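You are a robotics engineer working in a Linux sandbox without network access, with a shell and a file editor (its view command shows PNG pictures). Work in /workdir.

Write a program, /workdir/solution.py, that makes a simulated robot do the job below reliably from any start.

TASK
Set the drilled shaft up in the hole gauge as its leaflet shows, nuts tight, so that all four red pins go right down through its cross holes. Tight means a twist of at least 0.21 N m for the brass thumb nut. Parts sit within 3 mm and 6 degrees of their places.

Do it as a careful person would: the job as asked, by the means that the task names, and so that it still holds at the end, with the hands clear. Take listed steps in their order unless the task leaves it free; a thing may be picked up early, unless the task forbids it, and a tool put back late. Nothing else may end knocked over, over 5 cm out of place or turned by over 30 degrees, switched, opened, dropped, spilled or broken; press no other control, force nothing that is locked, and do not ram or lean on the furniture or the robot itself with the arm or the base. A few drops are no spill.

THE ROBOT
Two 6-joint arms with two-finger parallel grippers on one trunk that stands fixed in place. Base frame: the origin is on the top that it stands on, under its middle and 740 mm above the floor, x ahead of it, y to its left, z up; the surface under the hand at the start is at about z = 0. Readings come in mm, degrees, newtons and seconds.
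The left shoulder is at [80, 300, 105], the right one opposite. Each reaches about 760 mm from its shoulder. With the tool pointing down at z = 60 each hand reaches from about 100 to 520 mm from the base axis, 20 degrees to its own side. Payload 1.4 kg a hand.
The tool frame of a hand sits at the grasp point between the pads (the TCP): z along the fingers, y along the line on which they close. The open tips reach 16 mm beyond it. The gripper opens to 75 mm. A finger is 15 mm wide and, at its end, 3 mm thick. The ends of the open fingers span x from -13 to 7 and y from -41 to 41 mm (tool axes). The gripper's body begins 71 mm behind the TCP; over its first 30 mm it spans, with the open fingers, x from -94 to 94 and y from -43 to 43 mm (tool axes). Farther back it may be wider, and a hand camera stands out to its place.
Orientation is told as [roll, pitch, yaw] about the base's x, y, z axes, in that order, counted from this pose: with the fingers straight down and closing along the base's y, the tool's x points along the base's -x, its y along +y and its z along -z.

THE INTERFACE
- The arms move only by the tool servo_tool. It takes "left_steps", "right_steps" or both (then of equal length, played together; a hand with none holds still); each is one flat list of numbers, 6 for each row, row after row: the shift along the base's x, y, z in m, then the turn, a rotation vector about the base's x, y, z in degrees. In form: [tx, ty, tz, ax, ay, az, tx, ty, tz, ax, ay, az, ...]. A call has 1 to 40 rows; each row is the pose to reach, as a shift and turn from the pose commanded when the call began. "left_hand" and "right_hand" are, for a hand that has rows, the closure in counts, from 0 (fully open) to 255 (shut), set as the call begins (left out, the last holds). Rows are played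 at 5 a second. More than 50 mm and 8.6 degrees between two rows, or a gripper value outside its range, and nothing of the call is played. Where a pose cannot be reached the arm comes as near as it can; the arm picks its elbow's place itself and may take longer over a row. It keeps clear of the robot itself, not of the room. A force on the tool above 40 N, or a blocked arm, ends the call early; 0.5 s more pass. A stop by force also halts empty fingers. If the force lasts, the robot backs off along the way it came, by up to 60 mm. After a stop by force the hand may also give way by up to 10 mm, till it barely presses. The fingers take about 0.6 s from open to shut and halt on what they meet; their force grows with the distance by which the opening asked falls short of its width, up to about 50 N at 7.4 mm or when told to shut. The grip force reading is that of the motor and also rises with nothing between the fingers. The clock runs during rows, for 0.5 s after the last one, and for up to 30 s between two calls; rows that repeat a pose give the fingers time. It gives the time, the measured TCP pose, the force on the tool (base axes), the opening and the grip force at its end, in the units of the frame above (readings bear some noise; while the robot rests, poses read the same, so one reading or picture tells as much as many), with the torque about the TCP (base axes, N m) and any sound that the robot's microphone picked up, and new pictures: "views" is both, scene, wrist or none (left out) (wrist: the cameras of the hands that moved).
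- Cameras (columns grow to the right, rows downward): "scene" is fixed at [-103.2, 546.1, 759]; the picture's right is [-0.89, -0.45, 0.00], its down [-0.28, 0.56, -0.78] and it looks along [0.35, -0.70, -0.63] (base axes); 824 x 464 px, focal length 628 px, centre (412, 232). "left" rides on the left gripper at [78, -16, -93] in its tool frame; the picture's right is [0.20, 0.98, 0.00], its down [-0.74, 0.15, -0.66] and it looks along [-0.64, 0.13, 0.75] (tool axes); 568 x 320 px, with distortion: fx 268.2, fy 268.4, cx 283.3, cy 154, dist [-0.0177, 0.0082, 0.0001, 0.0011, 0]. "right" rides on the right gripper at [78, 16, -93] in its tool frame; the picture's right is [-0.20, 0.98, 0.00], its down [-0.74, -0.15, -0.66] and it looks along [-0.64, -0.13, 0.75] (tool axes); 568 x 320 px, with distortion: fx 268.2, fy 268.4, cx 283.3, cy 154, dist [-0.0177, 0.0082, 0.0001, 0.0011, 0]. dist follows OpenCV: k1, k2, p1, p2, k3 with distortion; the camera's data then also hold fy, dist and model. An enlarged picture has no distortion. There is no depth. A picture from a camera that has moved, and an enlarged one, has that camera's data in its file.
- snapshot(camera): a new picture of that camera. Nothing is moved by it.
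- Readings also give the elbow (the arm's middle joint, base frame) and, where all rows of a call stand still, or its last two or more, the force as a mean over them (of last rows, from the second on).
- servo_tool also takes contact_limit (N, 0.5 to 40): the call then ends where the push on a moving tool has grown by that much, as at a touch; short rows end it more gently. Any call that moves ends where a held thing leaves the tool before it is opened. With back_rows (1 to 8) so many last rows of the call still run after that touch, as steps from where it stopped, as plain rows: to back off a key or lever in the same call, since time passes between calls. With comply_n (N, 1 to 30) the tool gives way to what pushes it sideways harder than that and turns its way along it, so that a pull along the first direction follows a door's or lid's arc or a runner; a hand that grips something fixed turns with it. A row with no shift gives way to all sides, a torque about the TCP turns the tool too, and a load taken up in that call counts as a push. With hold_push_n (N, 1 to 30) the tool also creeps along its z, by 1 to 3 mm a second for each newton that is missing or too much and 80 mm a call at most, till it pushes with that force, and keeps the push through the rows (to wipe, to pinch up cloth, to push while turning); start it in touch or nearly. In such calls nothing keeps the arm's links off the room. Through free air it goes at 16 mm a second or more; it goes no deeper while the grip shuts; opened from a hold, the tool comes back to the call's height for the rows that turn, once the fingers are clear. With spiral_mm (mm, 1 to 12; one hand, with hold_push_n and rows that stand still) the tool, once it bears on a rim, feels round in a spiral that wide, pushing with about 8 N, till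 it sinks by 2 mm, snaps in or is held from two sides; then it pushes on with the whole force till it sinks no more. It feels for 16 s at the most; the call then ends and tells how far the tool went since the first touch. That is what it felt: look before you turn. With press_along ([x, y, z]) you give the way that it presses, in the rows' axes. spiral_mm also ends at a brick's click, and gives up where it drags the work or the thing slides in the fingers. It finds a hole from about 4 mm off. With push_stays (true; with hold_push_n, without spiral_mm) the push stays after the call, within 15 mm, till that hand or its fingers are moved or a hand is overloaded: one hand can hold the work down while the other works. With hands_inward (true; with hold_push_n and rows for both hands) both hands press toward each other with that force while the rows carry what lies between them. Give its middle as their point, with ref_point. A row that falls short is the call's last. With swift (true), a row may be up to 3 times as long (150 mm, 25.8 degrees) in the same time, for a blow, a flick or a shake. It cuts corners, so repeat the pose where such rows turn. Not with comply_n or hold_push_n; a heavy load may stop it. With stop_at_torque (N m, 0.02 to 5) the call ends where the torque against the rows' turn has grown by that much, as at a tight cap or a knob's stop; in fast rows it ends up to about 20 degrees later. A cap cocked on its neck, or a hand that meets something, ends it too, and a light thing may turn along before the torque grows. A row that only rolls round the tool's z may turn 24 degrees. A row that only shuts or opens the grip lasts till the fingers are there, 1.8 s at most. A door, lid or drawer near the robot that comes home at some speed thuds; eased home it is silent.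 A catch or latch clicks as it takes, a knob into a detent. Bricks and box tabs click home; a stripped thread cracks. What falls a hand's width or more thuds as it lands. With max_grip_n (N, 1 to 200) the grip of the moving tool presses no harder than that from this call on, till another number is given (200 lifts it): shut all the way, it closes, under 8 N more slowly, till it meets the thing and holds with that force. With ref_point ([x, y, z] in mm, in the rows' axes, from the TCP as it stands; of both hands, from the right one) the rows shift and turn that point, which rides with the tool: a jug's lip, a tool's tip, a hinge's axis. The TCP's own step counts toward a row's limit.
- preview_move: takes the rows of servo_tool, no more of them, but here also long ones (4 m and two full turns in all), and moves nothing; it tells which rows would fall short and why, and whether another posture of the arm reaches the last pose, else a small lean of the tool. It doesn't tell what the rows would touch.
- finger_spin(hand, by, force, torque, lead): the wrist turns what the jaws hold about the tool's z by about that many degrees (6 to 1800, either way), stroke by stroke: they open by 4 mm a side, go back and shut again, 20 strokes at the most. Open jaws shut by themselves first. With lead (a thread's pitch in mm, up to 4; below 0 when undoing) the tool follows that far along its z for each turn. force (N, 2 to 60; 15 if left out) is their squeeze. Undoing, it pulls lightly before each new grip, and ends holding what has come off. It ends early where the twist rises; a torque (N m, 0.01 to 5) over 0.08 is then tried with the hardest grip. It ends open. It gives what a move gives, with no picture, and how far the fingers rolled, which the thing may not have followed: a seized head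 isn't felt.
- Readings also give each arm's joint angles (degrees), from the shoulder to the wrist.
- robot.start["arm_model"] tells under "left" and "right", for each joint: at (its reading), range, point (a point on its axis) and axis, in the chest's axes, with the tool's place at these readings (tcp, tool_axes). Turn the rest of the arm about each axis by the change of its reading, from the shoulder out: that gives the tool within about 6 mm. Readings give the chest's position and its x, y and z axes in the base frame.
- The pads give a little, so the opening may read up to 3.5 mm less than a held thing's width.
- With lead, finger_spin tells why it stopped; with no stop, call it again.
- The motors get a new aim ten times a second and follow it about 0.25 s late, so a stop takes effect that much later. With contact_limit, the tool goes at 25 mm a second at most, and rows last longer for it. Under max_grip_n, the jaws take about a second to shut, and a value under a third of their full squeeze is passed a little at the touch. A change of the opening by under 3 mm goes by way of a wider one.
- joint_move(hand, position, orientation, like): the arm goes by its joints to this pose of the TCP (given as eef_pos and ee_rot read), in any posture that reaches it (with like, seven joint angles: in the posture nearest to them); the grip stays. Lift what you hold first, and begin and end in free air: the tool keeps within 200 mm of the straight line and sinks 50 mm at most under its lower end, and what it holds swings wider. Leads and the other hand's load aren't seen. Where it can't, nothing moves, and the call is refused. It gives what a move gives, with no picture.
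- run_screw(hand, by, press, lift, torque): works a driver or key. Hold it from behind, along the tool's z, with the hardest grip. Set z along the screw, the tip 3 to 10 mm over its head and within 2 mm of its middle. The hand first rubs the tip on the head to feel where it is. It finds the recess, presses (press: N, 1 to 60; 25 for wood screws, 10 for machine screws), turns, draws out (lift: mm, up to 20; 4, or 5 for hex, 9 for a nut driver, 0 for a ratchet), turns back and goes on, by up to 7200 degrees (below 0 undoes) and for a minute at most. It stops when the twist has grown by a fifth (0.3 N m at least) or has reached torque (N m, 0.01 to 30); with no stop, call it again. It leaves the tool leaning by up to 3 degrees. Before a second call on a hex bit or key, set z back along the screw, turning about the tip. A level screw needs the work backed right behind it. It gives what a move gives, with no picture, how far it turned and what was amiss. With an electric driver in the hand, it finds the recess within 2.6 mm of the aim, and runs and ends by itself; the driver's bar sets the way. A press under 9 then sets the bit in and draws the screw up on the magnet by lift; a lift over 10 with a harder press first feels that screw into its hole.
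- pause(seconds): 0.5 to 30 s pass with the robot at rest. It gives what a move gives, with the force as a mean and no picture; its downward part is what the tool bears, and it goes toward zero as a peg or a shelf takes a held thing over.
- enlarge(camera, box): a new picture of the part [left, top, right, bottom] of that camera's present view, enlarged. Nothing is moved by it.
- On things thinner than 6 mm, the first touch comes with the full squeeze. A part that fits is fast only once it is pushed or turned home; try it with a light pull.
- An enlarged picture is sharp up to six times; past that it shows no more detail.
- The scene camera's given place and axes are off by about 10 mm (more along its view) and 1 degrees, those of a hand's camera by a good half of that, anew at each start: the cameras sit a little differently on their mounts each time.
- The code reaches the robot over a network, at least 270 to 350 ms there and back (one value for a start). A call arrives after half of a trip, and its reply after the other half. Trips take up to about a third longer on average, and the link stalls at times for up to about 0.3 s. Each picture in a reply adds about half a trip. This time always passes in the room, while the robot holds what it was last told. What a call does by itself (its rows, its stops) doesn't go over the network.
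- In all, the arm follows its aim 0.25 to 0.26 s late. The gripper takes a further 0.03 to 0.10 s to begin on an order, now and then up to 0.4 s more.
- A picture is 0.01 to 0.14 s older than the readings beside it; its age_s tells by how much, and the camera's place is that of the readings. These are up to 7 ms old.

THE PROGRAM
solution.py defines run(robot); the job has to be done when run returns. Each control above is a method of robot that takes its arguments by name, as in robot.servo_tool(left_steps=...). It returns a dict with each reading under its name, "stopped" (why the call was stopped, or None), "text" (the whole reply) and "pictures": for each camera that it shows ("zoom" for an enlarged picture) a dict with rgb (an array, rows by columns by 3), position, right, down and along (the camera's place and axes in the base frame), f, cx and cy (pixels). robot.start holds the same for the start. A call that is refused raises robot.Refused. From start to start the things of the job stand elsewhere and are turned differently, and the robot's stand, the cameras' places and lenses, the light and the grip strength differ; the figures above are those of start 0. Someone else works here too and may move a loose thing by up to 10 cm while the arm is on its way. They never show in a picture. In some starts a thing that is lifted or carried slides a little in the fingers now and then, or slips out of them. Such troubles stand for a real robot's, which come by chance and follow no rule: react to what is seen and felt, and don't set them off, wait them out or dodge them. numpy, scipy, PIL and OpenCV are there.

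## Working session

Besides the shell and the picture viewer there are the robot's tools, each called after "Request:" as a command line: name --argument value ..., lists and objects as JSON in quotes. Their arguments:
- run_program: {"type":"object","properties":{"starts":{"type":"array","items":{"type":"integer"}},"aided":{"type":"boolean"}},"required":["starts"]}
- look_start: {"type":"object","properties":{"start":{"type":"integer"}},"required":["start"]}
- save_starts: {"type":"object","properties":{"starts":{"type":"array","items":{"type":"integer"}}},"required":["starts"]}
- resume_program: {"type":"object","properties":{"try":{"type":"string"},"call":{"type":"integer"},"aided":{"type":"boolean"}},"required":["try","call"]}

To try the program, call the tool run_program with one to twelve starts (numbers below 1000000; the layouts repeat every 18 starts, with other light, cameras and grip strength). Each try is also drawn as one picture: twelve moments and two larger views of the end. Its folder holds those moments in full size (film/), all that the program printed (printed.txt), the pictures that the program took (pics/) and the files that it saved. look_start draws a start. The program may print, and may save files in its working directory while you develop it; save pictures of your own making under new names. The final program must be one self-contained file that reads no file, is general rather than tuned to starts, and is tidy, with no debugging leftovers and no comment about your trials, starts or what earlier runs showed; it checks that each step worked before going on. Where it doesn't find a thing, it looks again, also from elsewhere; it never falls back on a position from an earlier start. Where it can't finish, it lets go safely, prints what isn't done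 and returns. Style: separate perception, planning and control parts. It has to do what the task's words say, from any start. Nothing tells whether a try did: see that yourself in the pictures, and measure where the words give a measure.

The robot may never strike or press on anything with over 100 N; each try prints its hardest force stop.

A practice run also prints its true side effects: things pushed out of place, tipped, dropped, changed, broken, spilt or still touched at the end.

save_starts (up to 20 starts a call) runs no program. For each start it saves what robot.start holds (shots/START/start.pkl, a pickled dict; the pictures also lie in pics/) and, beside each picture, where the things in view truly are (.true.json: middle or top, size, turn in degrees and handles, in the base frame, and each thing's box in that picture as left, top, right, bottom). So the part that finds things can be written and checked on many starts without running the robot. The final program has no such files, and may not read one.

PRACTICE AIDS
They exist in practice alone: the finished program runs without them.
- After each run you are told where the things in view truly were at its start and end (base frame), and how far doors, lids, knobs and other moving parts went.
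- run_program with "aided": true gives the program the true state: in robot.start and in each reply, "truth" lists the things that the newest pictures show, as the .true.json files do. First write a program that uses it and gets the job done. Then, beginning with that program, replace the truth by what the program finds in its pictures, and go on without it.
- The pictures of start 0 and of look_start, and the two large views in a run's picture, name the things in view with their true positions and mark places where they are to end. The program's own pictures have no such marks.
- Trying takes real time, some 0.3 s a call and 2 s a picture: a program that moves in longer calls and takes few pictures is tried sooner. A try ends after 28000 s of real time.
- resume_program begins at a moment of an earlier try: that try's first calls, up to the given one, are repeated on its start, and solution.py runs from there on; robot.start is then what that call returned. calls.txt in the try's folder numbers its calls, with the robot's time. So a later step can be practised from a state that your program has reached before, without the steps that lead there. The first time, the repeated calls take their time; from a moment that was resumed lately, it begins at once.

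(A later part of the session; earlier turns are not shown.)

Request:
run_program --starts '[11]'

```text
start 11: the program ran to its end; ended at 7 s after 9 calls; force stops 0; side effects: none; picture: runs/002_start11/film.png
truly, at the start (base frame, mm): vee block middle [159.0, -168.0, 15.0], turned -79.0 degrees; vee block middle [193.0, -325.0, 15.0], turned 65.0 degrees; drilled shaft middle [450.0, 94.0, 21.0], turned -89.0 degrees; gauge bar middle [434.0, -146.0, 6.0], turned 80.0 degrees; check pin middle [279.0, 176.0, 30.0], turned 63.0 degrees; check pin middle [318.0, 156.0, 30.0], turned 63.0 degrees; check pin middle [259.0, 137.0, 30.0], turned 63.0 degrees; check pin middle [383.0, 51.0, 7.0], turned 51.0 degrees; brass thumb nut middle [240.0, -221.0, 8.0], turned 164.0 degrees; brass thumb nut middle [310.0, -228.0, 8.0], turned 129.0 degrees; long pillar middle [382.0, 256.0, 52.0], turned 90.0 degrees; roller shaft middle [382.0, 368.0, 75.0], turned 90.0 degrees; thumb nut middle [322.0, 256.0, 16.0], turned 90.0 degrees; toothed pulley middle [322.0, 368.0, 15.0], turned 90.0 degrees; kitting board middle [292.0, 312.0, 17.0], turned -90.0 degrees; feed roller middle [262.0, 312.0, 19.0], turned 90.0 degrees
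truly, at the end (base frame, mm): vee block middle [159.0, -168.0, 15.0], turned -79.0 degrees; vee block middle [193.0, -325.0, 15.0], turned 65.0 degrees; drilled shaft middle [450.0, 94.0, 21.0], turned -89.0 degrees; gauge bar middle [434.0, -146.0, 6.0], turned 80.0 degrees; check pin middle [279.0, 176.0, 30.0], turned 63.0 degrees; check pin middle [318.0, 156.0, 30.0], turned 63.0 degrees; check pin middle [259.0, 137.0, 30.0], turned 63.0 degrees; check pin middle [383.0, 51.0, 7.0], turned 51.0 degrees; brass thumb nut middle [240.0, -221.0, 8.0], turned 164.0 degrees; brass thumb nut middle [310.0, -228.0, 8.0], turned 129.0 degrees; long pillar middle [382.0, 256.0, 52.0], turned 90.0 degrees; roller shaft middle [382.0, 368.0, 75.0], turned 90.0 degrees; thumb nut middle [322.0, 256.0, 16.0], turned 90.0 degrees; toothed pulley middle [322.0, 368.0, 15.0], turned 90.0 degrees; kitting board middle [292.0, 312.0, 17.0], turned -90.0 degrees; feed roller middle [262.0, 312.0, 19.0], turned 90.0 degrees
.3613, -0.05  , -0.9311]), 'f': 3697.0, 'cx': 858.6, 'cy': 1345.6, 'age_s': 0.039}
5.80 times; it has an f, cx and cy of its own
1 (464, 824, 3) {'position': array([-66.7,  34.7, 973.9]), 'right': array([-0.137 , -0.9906,  0.    ]), 'down': array([-0.9223,  0.1276, -0.3648]), 'along': array([ 0.3613, -0.05  , -0.9311]), 'f': 3622.3, 'cx': 68.2, 'cy': 1318.4, 'age_s': 0.085}
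5.68 times; it has an f, cx and cy of its own
2 (464, 824, 3) {'position': array([-66.7,  34.7, 973.9]), 'right': array([-0.137 , -0.9906,  0.    ]), 'down': array([-0.9223,  0.1276, -0.3648]), 'along': array([ 0.3613, -0.05  , -0.9311]), 'f': 3479.5, 'cx': 832.3, 'cy': 884.3, 'age_s': 0.038}
5.46 times; it has an f, cx and cy of its own
3 (464, 824, 3) {'position': array([-66.7,  34.7, 973.9]), 'right': array([-0.137 , -0.9906,  0.    ]), 'down': array([-0.9223,  0.1276, -0.3648]), 'along': array([ 0.3613, -0.05  , -0.9311]), 'f': 3286.2, 'cx': 100.1, 'cy': 938.3, 'age_s': 0.054}
5.16 times; it has an f, cx and cy of its own
4 (464, 824, 3) {'position': array([-66.7,  34.7, 973.9]), 'right': array([-0.137 , -0.9906,  0.    ]), 'down': array([-0.9223,  0.1276, -0.3648]), 'along': array([ 0.3613, -0.05  , -0.9311]), 'f': 3089.6, 'cx': 300.5, 'cy': 144.8, 'age_s': 0.044}
4.85 times; it has an f, cx and cy of its own
5 (464, 824, 3) {'position': array([-66.7,  34.7, 973.9]), 'right': array([-0.137 , -0.9906,  0.    ]), 'down': array([-0.9223,  0.1276, -0.3648]), 'along': array([ 0.3613, -0.05  , -0.9311]), 'f': 3751.6, 'cx': 865.2, 'cy': 596.9, 'age_s': 0.043}
5.89 times; it has an f, cx and cy of its own
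6 (464, 824, 3) {'position': array([-66.7,  34.7, 973.9]), 'right': array([-0.137 , -0.9906,  0.    ]), 'down': array([-0.9223,  0.1276, -0.3648]), 'along': array([ 0.3613, -0.05  , -0.9311]), 'f': 3501.5, 'cx': 93.4, 'cy': 613.8, 'age_s': 0.04}
5.49 times; it has an f, cx and cy of its own
7 (464, 824, 3) {'position': array([-66.7,  34.7, 973.9]), 'right': array([-0.137 , -0.9906,  0.    ]), 'down': array([-0.9223,  0.1276, -0.3648]), 'along': array([ 0.3613, -0.05  , -0.9311]), 'f': 3697.0, 'cx': 1018.1, 'cy': 69.6, 'age_s': 0.049}
5.80 times; it has an f, cx and cy of its own
8 (464, 824, 3) {'position': array([-66.7,  34.7, 973.9]), 'right': array([-0.137 , -0.9906,  0.    ]), 'down': array([-0.9223,  0.1276, -0.3648]), 'along': array([ 0.3613, -0.05  , -0.9311]), 'f': 2112.6, 'cx': -95.1, 'cy': 106.1, 'age_s': 0.079}
3.31 times; it has an f, cx and cy of its own
['Refused', 'start']
```

```bash
cd /workdir; ls -R runs | head -60; python3 -c "
from PIL import Image
import glob
d='runs/002_start11/'
W=Image.new('RGB',(824*2,464*2))
for i in range(4): W.paste(Image.open(d+f'z{i}.png'),((i%2)*824,(i//2)*464))
W.save('pics/a.png')
W=Image.new('RGB',(824*2,464*3))
for i in range(5): W.paste(Image.open(d+f'z{i+4}.png'),((i%2)*824,(i//2)*464))
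W.save('pics/b.png')
"
```

```text
runs:
002_start11

runs/002_start11:
calls.txt
film
film.png
pics
printed.txt
solution.py
z0.png
z1.png
z2.png
z3.png
z4.png
z5.png
z6.png
z7.png
z8.png

runs/002_start11/film:
00_0s.png
01_0s.png
02_0s.png
03_6s.png
04_6s.png
05_6s.png
06_6s.png
07_6s.png
08_6s.png
09_7s.png
10_7s.png
11_7s.png

runs/002_start11/pics:
000_left.json
000_left.png
000_right.json
000_right.png
000_scene.json
000_scene.png
001_zoom.json
001_zoom.png
002_zoom.json
002_zoom.png
003_zoom.json
003_zoom.png
004_zoom.json
004_zoom.png
005_zoom.json
005_zoom.png
006_zoom.json
006_zoom.png
007_zoom.json
007_zoom.png
008_zoom.json
008_zoom.png
010_zoom.json
010_zoom.png
```

View /workdir/pics/a.png

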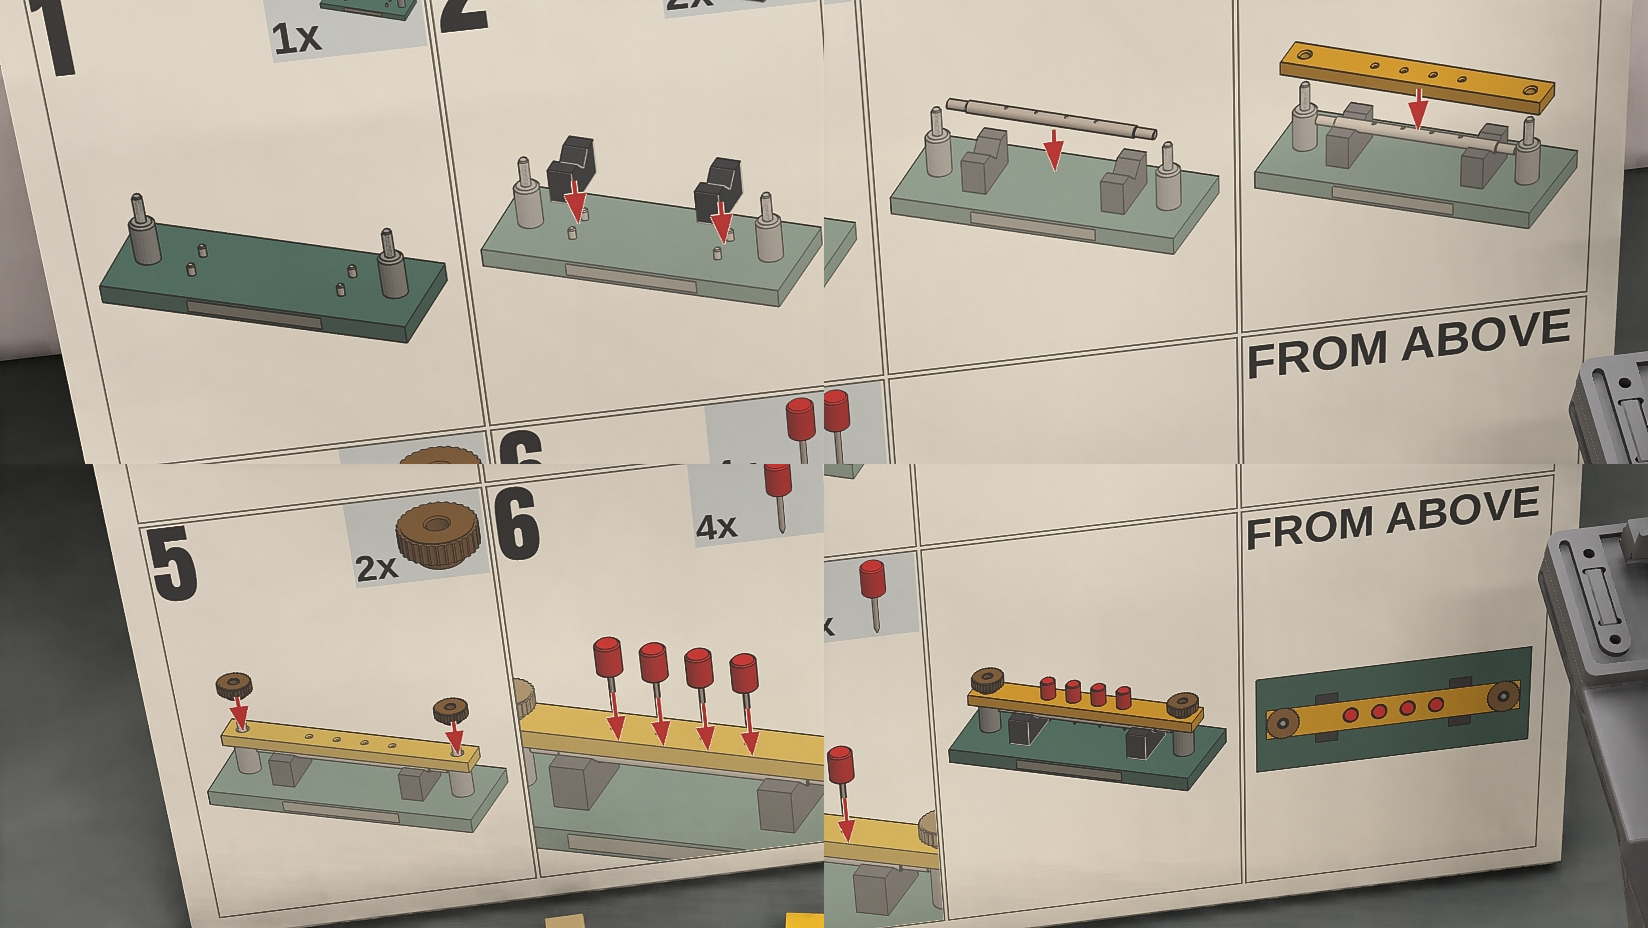

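View /workdir/pics/b.png

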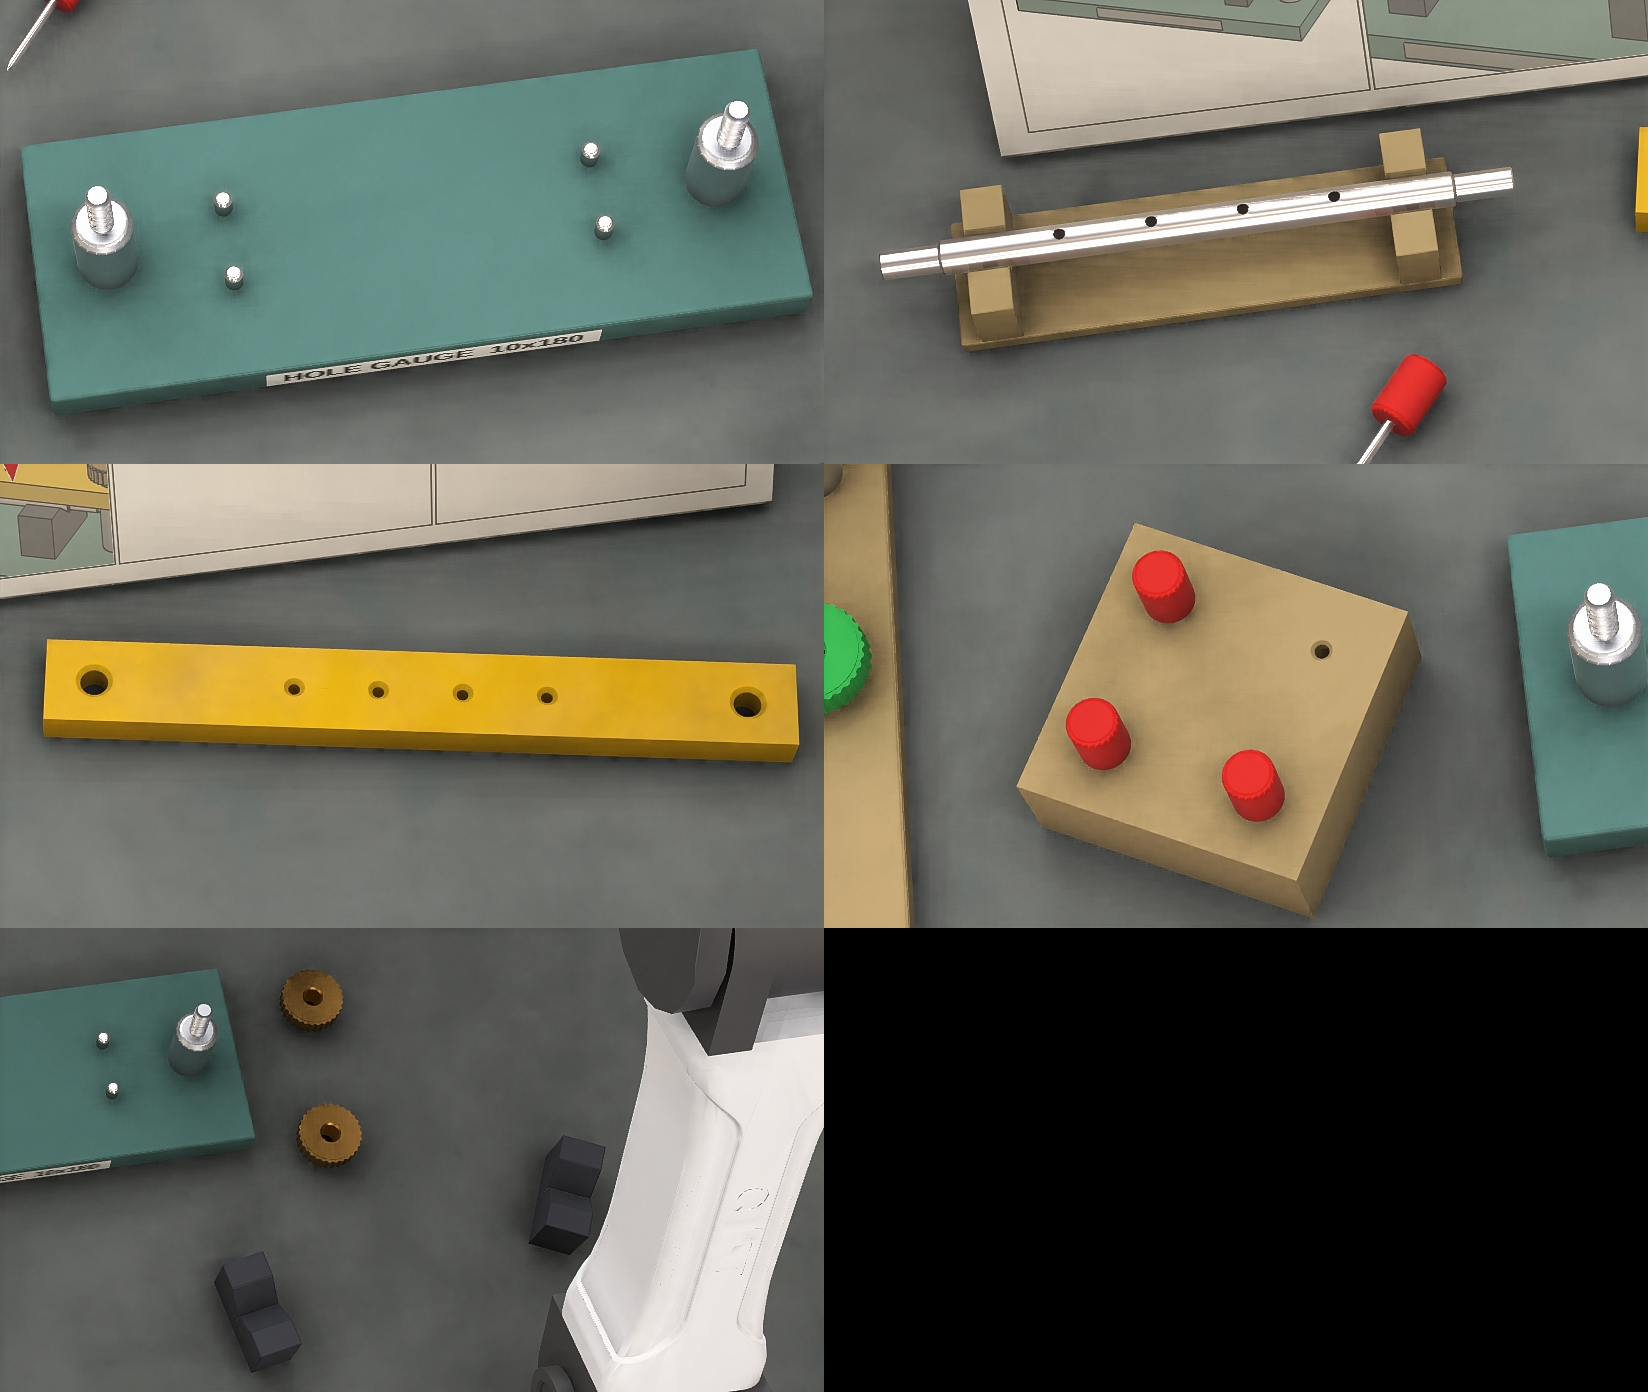

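View /workdir/runs/002_start11/film.png

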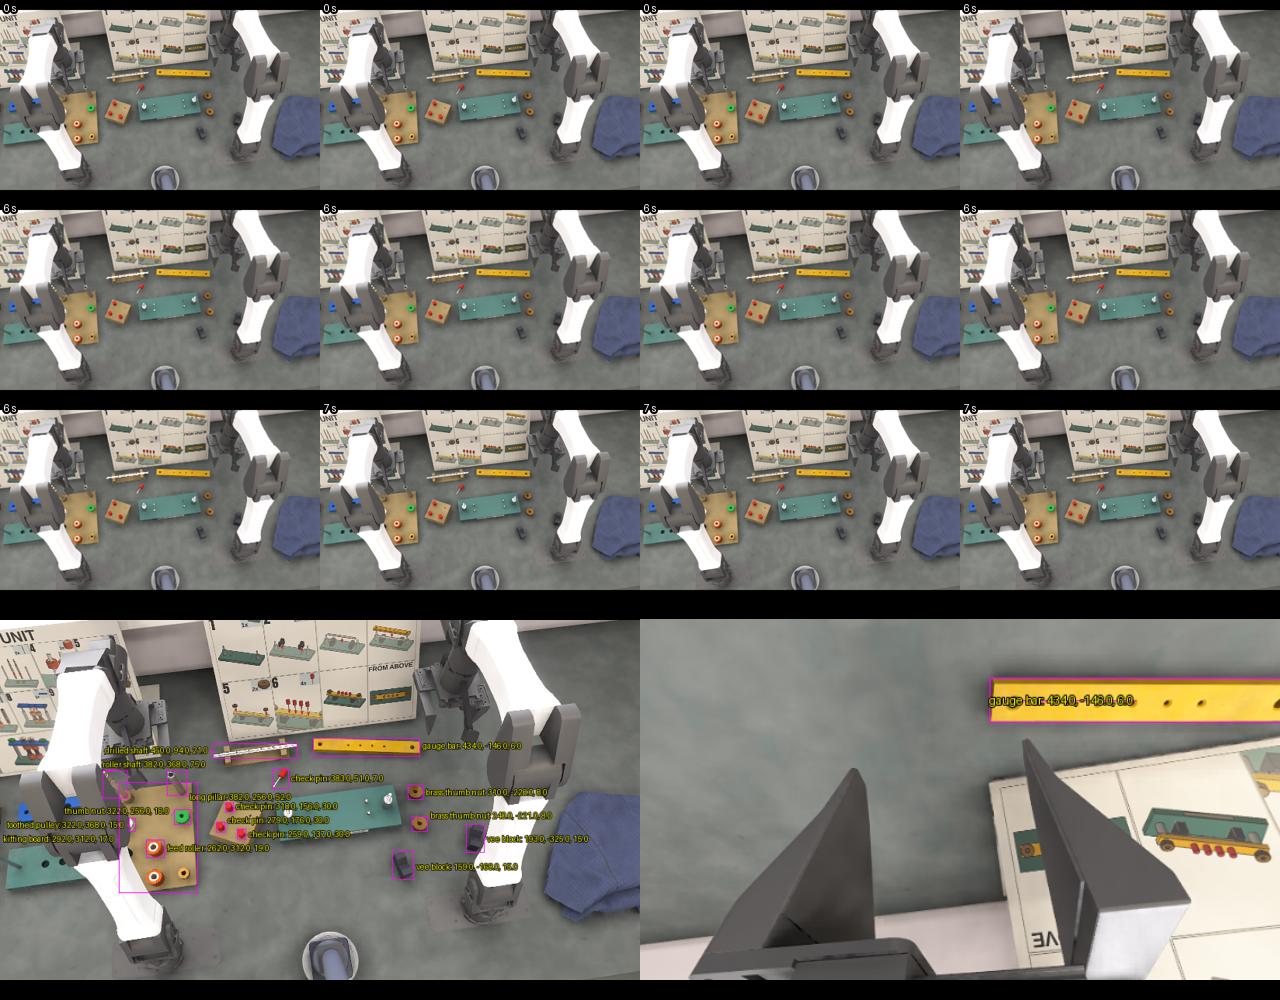

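```bash
mkdir -p /workdir/dev; cd /workdir/dev; cat > kin0.py <<'EOF'
import numpy as np, pickle
from scipy.spatial.transform import Rotation as Rot
np.set_printoptions(precision=3,suppress=True,linewidth=160)
def rot(axis,deg): 
    a=np.array(axis,float); return Rot.from_rotvec(a/np.linalg.norm(a)*np.radians(deg)).as_matrix()
for s in (0,1,5):
  d=pickle.load(open(f'/workdir/shots/{s}/start.pkl','rb'))
  for h in ('left','right'):
    m=d['arm_model'][h]
    # move to zero config
    idx=[0,1,3,4,5,6]
    P=[np.array(m['point'][i]) for i in idx]; A=[np.array(m['axis'][i]) for i in idx]
    q0=np.array([m['at'][i] for i in idx]); q=np.array([0,0,90,90,90,0.])
    R=np.eye(3);t=np.zeros(3);out=[]
    for i in range(6):
        out.append((R@P[i]+t,R@A[i]))
        Ri=rot(A[i],q[i]-q0[i]); ti=P[i]-Ri@P[i]
        t=R@ti+t; R=R@Ri
    print(s,h)
    for o in out: print('  ',o[0],o[1])
    print('   tcp',R@m['tcp']+t,(R@np.array(m['tool_axes']).T).T.round(3).tolist())
    p=d['pictures'][h]
    Rt=Rot.from_euler('xyz',d[h+'_ee_rot'],degrees=True).as_matrix()@np.diag([-1,1,-1.])
    print('   cam in tool',Rt.T@(np.array(p['position'])-d[h+'_eef_pos']),Rt.T@p['right'],Rt.T@p['down'],Rt.T@p['along'], p['fy'],p['cx'],p['cy'],p['dist'])
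    print('   Rt',Rt.T.round(4).tolist(),m['tool_axes'])
EOF
python3 kin0.py
```

```text
0 left
   [ 60.  300.  -40.9] [ 0.  0. -1.]
   [ 80.001 299.964  -0.   ] [-0.  1.  0.]
   [ 80.007 299.992 264.002] [-0.  1. -0.]
   [324.974 299.96  324.067] [-0.  1. -0.]
   [364.429 299.975 250.07 ] [1. 0. 0.]
   [324.972 300.051 214.753] [-0. -0.  1.]
   tcp [281.004 300.054  83.753] [[-1.0, -0.0, -0.0], [0.0, 1.0, -0.0], [0.0, 0.0, -1.0]]
   cam in tool [ 76.953 -16.267 -94.647] [0.204 0.979 0.   ] [-0.738  0.153 -0.657] [-0.643  0.134  0.754] 268.4 283.3 154.0 [-0.018  0.008  0.     0.001  0.   ]
   Rt [[-0.9999, -0.0035, 0.0157], [-0.0035, 1.0, -0.0035], [-0.0157, -0.0035, -0.9999]] [[-0.9999, -0.003, 0.0155], [-0.003, 1.0, -0.0028], [-0.0155, -0.0028, -0.9999]]
0 right
   [  60.  -300.   -40.9] [0. 0. 1.]
   [  80.001 -299.943   -0.   ] [-0.  1.  0.]
   [  79.971 -299.986  264.039] [-0.  1.  0.]
   [ 324.947 -299.987  324.004] [-0.  1.  0.]
   [ 364.469 -299.952  250.048] [-1. -0. -0.]
   [ 324.995 -299.953  214.748] [-0.  0. -1.]
   tcp [ 281.028 -300.015   83.748] [[-1.0, 0.0, -0.0], [0.0, 1.0, -0.0], [-0.0, 0.0, -1.0]]
   cam in tool [ 77.096  16.831 -93.308] [-0.203  0.979  0.001] [-0.738 -0.152 -0.658] [-0.644 -0.134  0.753] 268.4 283.3 154.0 [-0.018  0.008  0.     0.001  0.   ]
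   Rt [[-0.9994, 0.0035, 0.0332], [0.0037, 1.0, 0.0052], [-0.0331, 0.0054, -0.9994]] [[-0.9995, 0.0043, 0.0325], [0.0044, 1.0, 0.005], [-0.0325, 0.0052, -0.9995]]
1 left
   [ 60.  300.  -40.9] [ 0.  0. -1.]
   [ 80.001 299.971   0.   ] [-0.  1.  0.]
   [ 80.035 299.926 264.023] [-0.  1. -0.]
   [325.    299.983 324.063] [-0.  1. -0.]
   [364.457 300.013 250.013] [ 1.  0. -0.]
   [324.961 299.963 214.755] [0. 0. 1.]
   tcp [280.972 299.952  83.738] [[-1.0, -0.0, 0.0], [0.0, 1.0, -0.0], [-0.0, -0.0, -1.0]]
   cam in tool [ 77.425 -16.562 -94.576] [ 0.203  0.979 -0.001] [-0.738  0.152 -0.658] [-0.644  0.134  0.753] 268.4 283.3 154.0 [-0.018  0.008  0.     0.001  0.   ]
   Rt [[-0.9999, 0.0087, 0.0122], [0.0087, 0.9999, -0.0052], [-0.0123, -0.0051, -0.9999]] [[-0.9999, 0.0092, 0.0116], [0.0092, 0.9999, -0.0055], [-0.0117, -0.0054, -0.9999]]
1 right
   [  60.  -300.   -40.9] [0. 0. 1.]
   [  80.001 -299.957   -0.   ] [0. 1. 0.]
   [  80.017 -299.927  264.003] [0. 1. 0.]
   [ 324.984 -299.999  324.098] [ 0.  1. -0.]
   [ 364.502 -300.009  250.06 ] [-1.  0. -0.]
   [ 324.958 -300.012  214.796] [ 0.  0. -1.]
   tcp [ 280.973 -299.962   83.72 ] [[-1.0, 0.0, -0.0], [0.0, 1.0, 0.0], [0.0, 0.0, -1.0]]
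   cam in tool [ 76.486  15.814 -93.232] [-0.203  0.979 -0.001] [-0.738 -0.154 -0.657] [-0.644 -0.132  0.754] 268.4 283.3 154.0 [-0.018  0.008  0.     0.001  0.   ]
   Rt [[-1.0, -0.0052, 0.0017], [-0.0052, 0.9999, 0.0087], [-0.0018, 0.0087, -1.0]] [[-1.0, -0.0048, 0.0015], [-0.0048, 0.9999, 0.0089], [-0.0016, 0.0089, -1.0]]
5 left
   [ 60.  300.  -40.9] [ 0.  0. -1.]
   [ 80.001 299.964  -0.   ] [-0.  1.  0.]
   [ 80.027 299.976 264.017] [-0.  1. -0.]
   [325.028 299.943 324.051] [-0.  1.  0.]
   [364.521 300.058 250.076] [1. 0. 0.]
   [324.985 300.031 214.735] [-0. -0.  1.]
   tcp [280.99  300.026  83.803] [[-1.0, -0.0, -0.0], [0.0, 1.0, -0.0], [0.0, 0.0, -1.0]]
   cam in tool [ 77.728 -15.695 -94.857] [ 0.204  0.979 -0.001] [-0.739  0.153 -0.656] [-0.642  0.135  0.755] 268.4 283.3 154.0 [-0.018  0.008  0.     0.001  0.   ]
   Rt [[-0.9999, -0.0017, 0.0157], [-0.0019, 1.0, -0.0087], [-0.0157, -0.0088, -0.9998]] [[-0.9999, -0.0021, 0.0161], [-0.0022, 1.0, -0.0084], [-0.016, -0.0084, -0.9998]]
5 right
   [  60.  -300.   -40.9] [0. 0. 1.]
   [  80.001 -299.975    0.   ] [-0.  1.  0.]
   [  79.975 -300.003  263.995] [-0.  1. -0.]
   [ 324.968 -300.     324.013] [-0.  1. -0.]
   [ 364.525 -300.025  250.026] [-1. -0. -0.]
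   [ 325.021 -299.954  214.759] [ 0.  0. -1.]
   tcp [ 281.048 -299.992   83.696] [[-1.0, 0.0, -0.0], [-0.0, 1.0, 0.0], [0.0, 0.0, -1.0]]
   cam in tool [ 78.129  15.79  -93.384] [-0.202  0.979 -0.001] [-0.739 -0.153 -0.656] [-0.642 -0.132  0.755] 268.4 283.3 154.0 [-0.018  0.008  0.     0.001  0.   ]
   Rt [[-0.9995, 0.0035, 0.0314], [0.0037, 1.0, 0.007], [-0.0314, 0.0071, -0.9995]] [[-0.9995, 0.0028, 0.0316], [0.003, 1.0, 0.0077], [-0.0316, 0.0078, -0.9995]]
```

```bash
cd /workdir/dev; cat > kin.py <<'EOF'
import numpy as np
from scipy.spatial.transform import Rotation as Rot
np.set_printoptions(precision=2,suppress=True,linewidth=170)
DOWN=np.diag([-1.,1.,-1.])
def rx(d): c,s=np.cos(np.radians(d)),np.sin(np.radians(d)); return np.array([[1,0,0],[0,c,-s],[0,s,c]])
def ry(d): c,s=np.cos(np.radians(d)),np.sin(np.radians(d)); return np.array([[c,0,s],[0,1,0],[-s,0,c]])
def rz(d): c,s=np.cos(np.radians(d)),np.sin(np.radians(d)); return np.array([[c,-s,0],[s,c,0],[0,0,1]])
LO=np.array([-148,-88,2,-88,2,-118.]);HI=np.array([173,118,175,88,178,118.])
def fk(h,q):
    s=1 if h=='right' else -1
    R=rz(s*q[0]); p=np.array([60,-300*s,105.])+R@[20,0,0]
    R=R@ry(q[1]); p=p+R@[0,0,264]
    R=R@ry(q[2]-90); p=p+R@[245,0,60]
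    R=R@ry(q[3]-90); p=p+R@[0,0,-74]
    R=R@rx(-s*(q[4]-90))@rz(-s*q[5]); p=p+R@[-44,0,-166.3]
    return p,R@DOWN
def ik(h,p,R):
    s=1 if h=='right' else -1
    W=p-44*R[:,0]-166.3*R[:,2]-[60,-300*s,105]
    a=np.degrees(np.arctan2(W[1],W[0]))
    M=rz(-a)@R@DOWN
    th,ph,ps=Rot.from_matrix(M).as_euler('YXZ',degrees=True)
    w=rz(-a)@W-[20,0,0]+ry(th)@[0,0,74]
    L1,L2=264,np.hypot(245,60); D=np.hypot(w[0],w[2])
    c=(D*D-L1*L1-L2*L2)/(2*L1*L2)
    if abs(c)>1: return None
    e=np.degrees(np.arccos(c))
    q2=np.degrees(np.arctan2(w[0],w[2])-np.arctan2(L2*np.sin(np.radians(e)),L1+L2*c))
    q3=e+np.degrees(np.arctan2(60,245))
    return np.array([s*a,q2,q3,th-q2-q3+180,90-s*ph,-s*ps])
def ok(h,p,R,m=3):
    q=ik(h,np.array(p,float),R)
    return q is not None and (q>LO+m).all() and (q<HI-m).all() and q[2]>25
if __name__=='__main__':
    q=np.array([0.41,26.31,73.83,81.72,89.69,0.65]);p,R=fk('right',q);print(p,Rot.from_matrix(R@DOWN).as_euler('xyz',degrees=True),ik('right',p,R))
    q=np.array([0.47,25.39,76.66,78.84,89.83,0.64]);p,R=fk('left',q);print(p,Rot.from_matrix(R@DOWN).as_euler('xyz',degrees=True),ik('left',p,R))
    for tilt in (0,-15,-30,-45,15,30,45):
      for yaw in (0,90):
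        o=[]
        for z in (10,40,80,120,160,200):
            rs=[r for r in range(40,800,5) if ok('right',[60+r,-300,z],ry(tilt)@rz(yaw)@DOWN)]
            o.append((z,rs[0],rs[-1]) if rs else None)
        print(tilt,yaw,o)
EOF
python3 kin.py
```

```text
[ 396.96 -296.19  118.84] [ 0.29  1.86 -0.24] [ 0.41 26.31 73.83 81.72 89.69  0.65]
[397.58 296.25 111.45] [-0.16  0.89  0.17] [ 0.47 25.39 76.66 78.84 89.83  0.64]
0 0 [(10, 40, 465), (40, 40, 450), (80, 40, 420), (120, 75, 375), (160, 165, 285), None]
0 90 [(10, 40, 505), (40, 40, 490), (80, 60, 460), (120, 115, 415), (160, 205, 325), None]
-15 0 [(10, 40, 530), (40, 40, 520), (80, 40, 500), (120, 60, 480), (160, 95, 445), (200, 155, 385)]
-15 90 [(10, 40, 575), (40, 40, 565), (80, 65, 550), (120, 90, 530), (160, 125, 495), (200, 175, 445)]
-30 0 [(10, 70, 595), (40, 50, 585), (80, 50, 570), (120, 50, 550), (160, 70, 525), (200, 95, 495)]
-30 90 [(10, 40, 635), (40, 75, 630), (80, 90, 615), (120, 105, 600), (160, 115, 575), (200, 135, 550)]
-45 0 [(10, 135, 660), (40, 125, 650), (80, 100, 640), (120, 90, 620), (160, 90, 600), (200, 90, 575)]
-45 90 [(10, 40, 695), (40, 40, 690), (80, 120, 680), (120, 125, 665), (160, 135, 645), (200, 140, 625)]
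15 0 [(10, 40, 380), (40, 40, 355), (80, 40, 305), (120, 145, 185), None, None]
15 90 [(10, 40, 410), (40, 40, 385), (80, 75, 325), None, None, None]
30 0 [(10, 40, 285), (40, 40, 250), (80, 40, 170), None, None, None]
30 90 [(10, 40, 300), (40, 40, 255), None, None, None, None]
45 0 [(10, 40, 200), (40, 40, 160), (80, 40, 45), None, None, None]
45 90 [(10, 40, 190), (40, 40, 125), None, None, None, None]
```

```bash
cd /workdir/dev; cat > exp.py <<'EOF'
import sys,time,pickle
sys.path.insert(0,'/workdir/dev')
from kin import *
class Arm:
    def __init__(s,robot,h,log):
        s.r=robot;s.h=h;s.log=log;s.take(robot.start);s.cp,s.cR=s.p.copy(),s.R.copy()
    def take(s,d):
        s.d=d;h=s.h
        s.q=np.array(d[h+'_joint angles'])[[0,1,3,4,5,6]]
        s.p=np.array(d[h+'_eef_pos']);s.R=Rot.from_euler('xyz',d[h+'_ee_rot'],degrees=True).as_matrix()@DOWN
    def cmd(s,p,R,hold=0,step=30,**kw):
        dp=np.array(p,float)-s.cp;dr=Rot.from_matrix(R@s.cR.T).as_rotvec(degrees=True)
        n=int(max(1,np.ceil(np.linalg.norm(dp)/step),np.ceil(np.linalg.norm(dr)/7)))
        rows=[np.r_[dp/1000,dr]*min(1,(i+1)/n) for i in range(n+hold)]
        return s.rows(rows,**kw)
    def rows(s,rows,**kw):
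        t=time.time()
        d=s.r.servo_tool(**{s.h+'_steps':[float(x) for x in np.ravel(rows)]},**kw)
        s.cp=s.cp+np.array(rows[-1][:3])*1000;s.cR=Rot.from_rotvec(rows[-1][3:],degrees=True).as_matrix()@s.cR
        s.take(d);s.log.append(dict(h=s.h,cp=s.cp.copy(),cR=s.cR.copy(),d=d,kw=kw))
        print('t%.1f(%.1fs)'%(d['clock'],time.time()-t),'cmd',s.cp,'err',s.p-s.cp,Rot.from_matrix(s.R@s.cR.T).as_rotvec(degrees=True),'q',s.q,'F',d[s.h+'_ft_force'],'w',d[s.h+'_gripper_width'],d['stopped'])
        return d
    def zoom(s,box,cam=None):
        t=time.time()
        d=s.r.enlarge(camera=cam or s.h,box=box);s.log.append(dict(h=s.h,zoom=box,d=d));print('zoom %.1fs'%(time.time()-t));return d
EOF
cd ..; cat > solution.py <<'EOF'
import sys
sys.path.insert(0,'/workdir/dev')
from exp import *
def run(robot):
    log=[]
    a=Arm(robot,'right',log)
    R=ry(-15)@DOWN
    d=a.cmd([330,-280,150],R)
    print(d['text'])
    d=a.cmd([300,-60,130],rz(20)@R,views='both')
    print(d['text'])
    a.cmd(a.cp,a.cR,hold=3)
    a.zoom([142,0,426,160])
    for ax in range(3):
        for k in [1]*6+[-1]*8:
            e=np.zeros(3);e[ax]=k
            a.cmd(a.cp+e,a.cR)
    a.cmd([300,-60,110],rz(0)@ry(-10)@DOWN,views='wrist')
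    for c in (255,200,150,100,50,0):
        d=a.cmd(a.cp,a.cR,right_hand=c,hold=3,views='wrist')
        a.zoom([142,70,426,230])
    pickle.dump(log,open('log.pkl','wb'))
EOF
```

```text
(no output)
```

Request:
run_program --starts '[11]'

```text
start 11: the program ran to its end; ended at 69 s after 59 calls; force stops 0; side effects: none; picture: runs/003_start11/film.png
truly, at the start (base frame, mm): vee block middle [159.0, -168.0, 15.0], turned -79.0 degrees; vee block middle [193.0, -325.0, 15.0], turned 65.0 degrees; drilled shaft middle [450.0, 94.0, 21.0], turned -89.0 degrees; gauge bar middle [434.0, -146.0, 6.0], turned 80.0 degrees; check pin middle [279.0, 176.0, 30.0], turned 63.0 degrees; check pin middle [318.0, 156.0, 30.0], turned 63.0 degrees; check pin middle [259.0, 137.0, 30.0], turned 63.0 degrees; check pin middle [383.0, 51.0, 7.0], turned 51.0 degrees; brass thumb nut middle [240.0, -221.0, 8.0], turned 164.0 degrees; brass thumb nut middle [310.0, -228.0, 8.0], turned 129.0 degrees; long pillar middle [382.0, 256.0, 52.0], turned 90.0 degrees; roller shaft middle [382.0, 368.0, 75.0], turned 90.0 degrees; thumb nut middle [322.0, 256.0, 16.0], turned 90.0 degrees; toothed pulley middle [322.0, 368.0, 15.0], turned 90.0 degrees; kitting board middle [292.0, 312.0, 17.0], turned -90.0 degrees; feed roller middle [262.0, 312.0, 19.0], turned 90.0 degrees
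truly, at the end (base frame, mm): vee block middle [159.0, -168.0, 15.0], turned -79.0 degrees; vee block middle [193.0, -325.0, 15.0], turned 65.0 degrees; drilled shaft middle [450.0, 94.0, 21.0], turned -89.0 degrees; gauge bar middle [434.0, -146.0, 6.0], turned 80.0 degrees; check pin middle [279.0, 176.0, 30.0], turned 63.0 degrees; check pin middle [318.0, 156.0, 30.0], turned 63.0 degrees; check pin middle [259.0, 137.0, 30.0], turned 63.0 degrees; check pin middle [383.0, 51.0, 7.0], turned 51.0 degrees; brass thumb nut middle [240.0, -221.0, 8.0], turned 164.0 degrees; brass thumb nut middle [310.0, -228.0, 8.0], turned 129.0 degrees; long pillar middle [382.0, 256.0, 52.0], turned 90.0 degrees; roller shaft middle [382.0, 368.0, 75.0], turned 90.0 degrees; hole gauge base middle [286.0, -60.0, 39.0], turned -90.0 degrees; thumb nut middle [322.0, 256.0, 16.0], turned 90.0 degrees; toothed pulley middle [322.0, 368.0, 15.0], turned 90.0 degrees; kitting board middle [292.0, 312.0, 17.0], turned -90.0 degrees
.7] [-0.21  0.56  0.1 ] q [45.3 11.  90.9 65.  96.  24.5] F [-0.1, 1.4, 0.2] w 75.2 None
t41.9(0.3s) cmd [298. -62. 135.] err [-1.4  1.7 -6.6] [-0.37  0.72  0.07] q [45.3 11.  90.9 65.3 96.  24.5] F [-0.4, 0.0, -1.4] w 75.2 None
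t43.0(0.7s) cmd [298. -62. 136.] err [-2.1  1.2 -6.4] [-0.4   0.81  0.07] q [45.3 10.8 90.8 65.6 96.  24.5] F [-2.1, -0.5, -1.9] w 75.2 None
t44.0(0.4s) cmd [298. -62. 135.] err [-2.   1.1 -5.3] [-0.4   0.81  0.07] q [45.2 10.8 90.9 65.5 96.  24.5] F [0.1, 2.0, 0.7] w 75.2 None
t45.1(0.4s) cmd [298. -62. 134.] err [-2.   1.2 -4.3] [-0.4   0.81  0.07] q [45.3 10.8 90.8 65.5 96.  24.5] F [0.5, 1.5, -0.3] w 75.2 None
t46.1(0.4s) cmd [298. -62. 133.] err [-1.9  1.3 -3.3] [-0.37  0.72  0.07] q [45.3 10.8 90.9 65.5 96.  24.5] F [1.6, 1.4, 1.2] w 75.2 None
t47.2(0.4s) cmd [298. -62. 132.] err [-1.5  1.5 -2.6] [-0.24  0.66  0.1 ] q [45.2 10.8 90.9 65.3 96.  24.5] F [1.2, 1.5, 1.4] w 75.2 None
t48.3(0.7s) cmd [298. -62. 131.] err [-1.5  1.5 -1.6] [-0.24  0.66  0.1 ] q [45.2 10.8 90.9 65.3 96.  24.5] F [0.0, 2.2, 1.0] w 75.2 None
t49.3(0.4s) cmd [298. -62. 130.] err [-1.3  1.8 -1. ] [-0.21  0.56  0.1 ] q [45.3 10.8 91.  65.1 96.1 24.5] F [2.4, 2.7, 1.8] w 75.2 None
t50.4(0.5s) cmd [298. -62. 129.] err [-1.6  1.6 -2. ] [-0.24  0.66  0.1 ] q [45.2 10.7 91.5 64.8 96.  24.5] F [-0.9, 1.0, -0.2] w 75.2 None
t51.4(0.5s) cmd [298. -62. 128.] err [-1.   1.9 -0.9] [-0.08  0.5   0.03] q [45.2 10.7 91.5 64.6 96.1 24.5] F [2.6, 2.6, 0.9] w 75.2 None
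t52.9(1.1s) cmd [300. -60. 110.] err [-3.   0.   0.5] [0.2  0.1  0.63] q [43.6 14.4 90.6 67.6 96.6 42.6] F [-1.6, -1.4, -0.7] w 75.2 None
t55.1(1.4s) cmd [300. -60. 110.] err [-2.3 -0.5  0.1] [-0.   0.1  0.4] q [43.5 14.6 90.5 67.7 96.7 42.7] F [-1.3, -2.4, -1.3] w 0.1 None
zoom 0.5s
t57.7(1.2s) cmd [300. -60. 110.] err [-2.  -0.6  0.2] [0.1  0.1  0.32] q [43.4 14.6 90.4 67.7 96.7 42.7] F [-2.3, -1.5, -1.6] w 16.2 None
zoom 0.5s
t60.3(0.9s) cmd [300. -60. 110.] err [-2.1 -0.4  0.3] [0.1  0.1  0.32] q [43.5 14.6 90.4 67.7 96.7 42.7] F [-0.9, -1.1, 0.4] w 30.9 None
zoom 0.7s
t62.9(1.2s) cmd [300. -60. 110.] err [-2.1 -0.3  0.3] [0.1  0.1  0.32] q [43.5 14.6 90.4 67.7 96.7 42.7] F [-1.1, -1.9, -0.9] w 46.0 None
zoom 0.5s
t65.5(0.9s) cmd [300. -60. 110.] err [-2.  -0.2  0.4] [0.1  0.1  0.32] q [43.5 14.6 90.4 67.7 96.7 42.8] F [-1.1, 0.5, -0.5] w 59.9 None
zoom 0.4s
t68.1(1.2s) cmd [300. -60. 110.] err [-1.8 -0.4  0.5] [0.1  0.1  0.22] q [43.4 14.6 90.4 67.7 96.7 42.8] F [-0.5, -0.8, -0.4] w 75.1 None
zoom 0.5s
```

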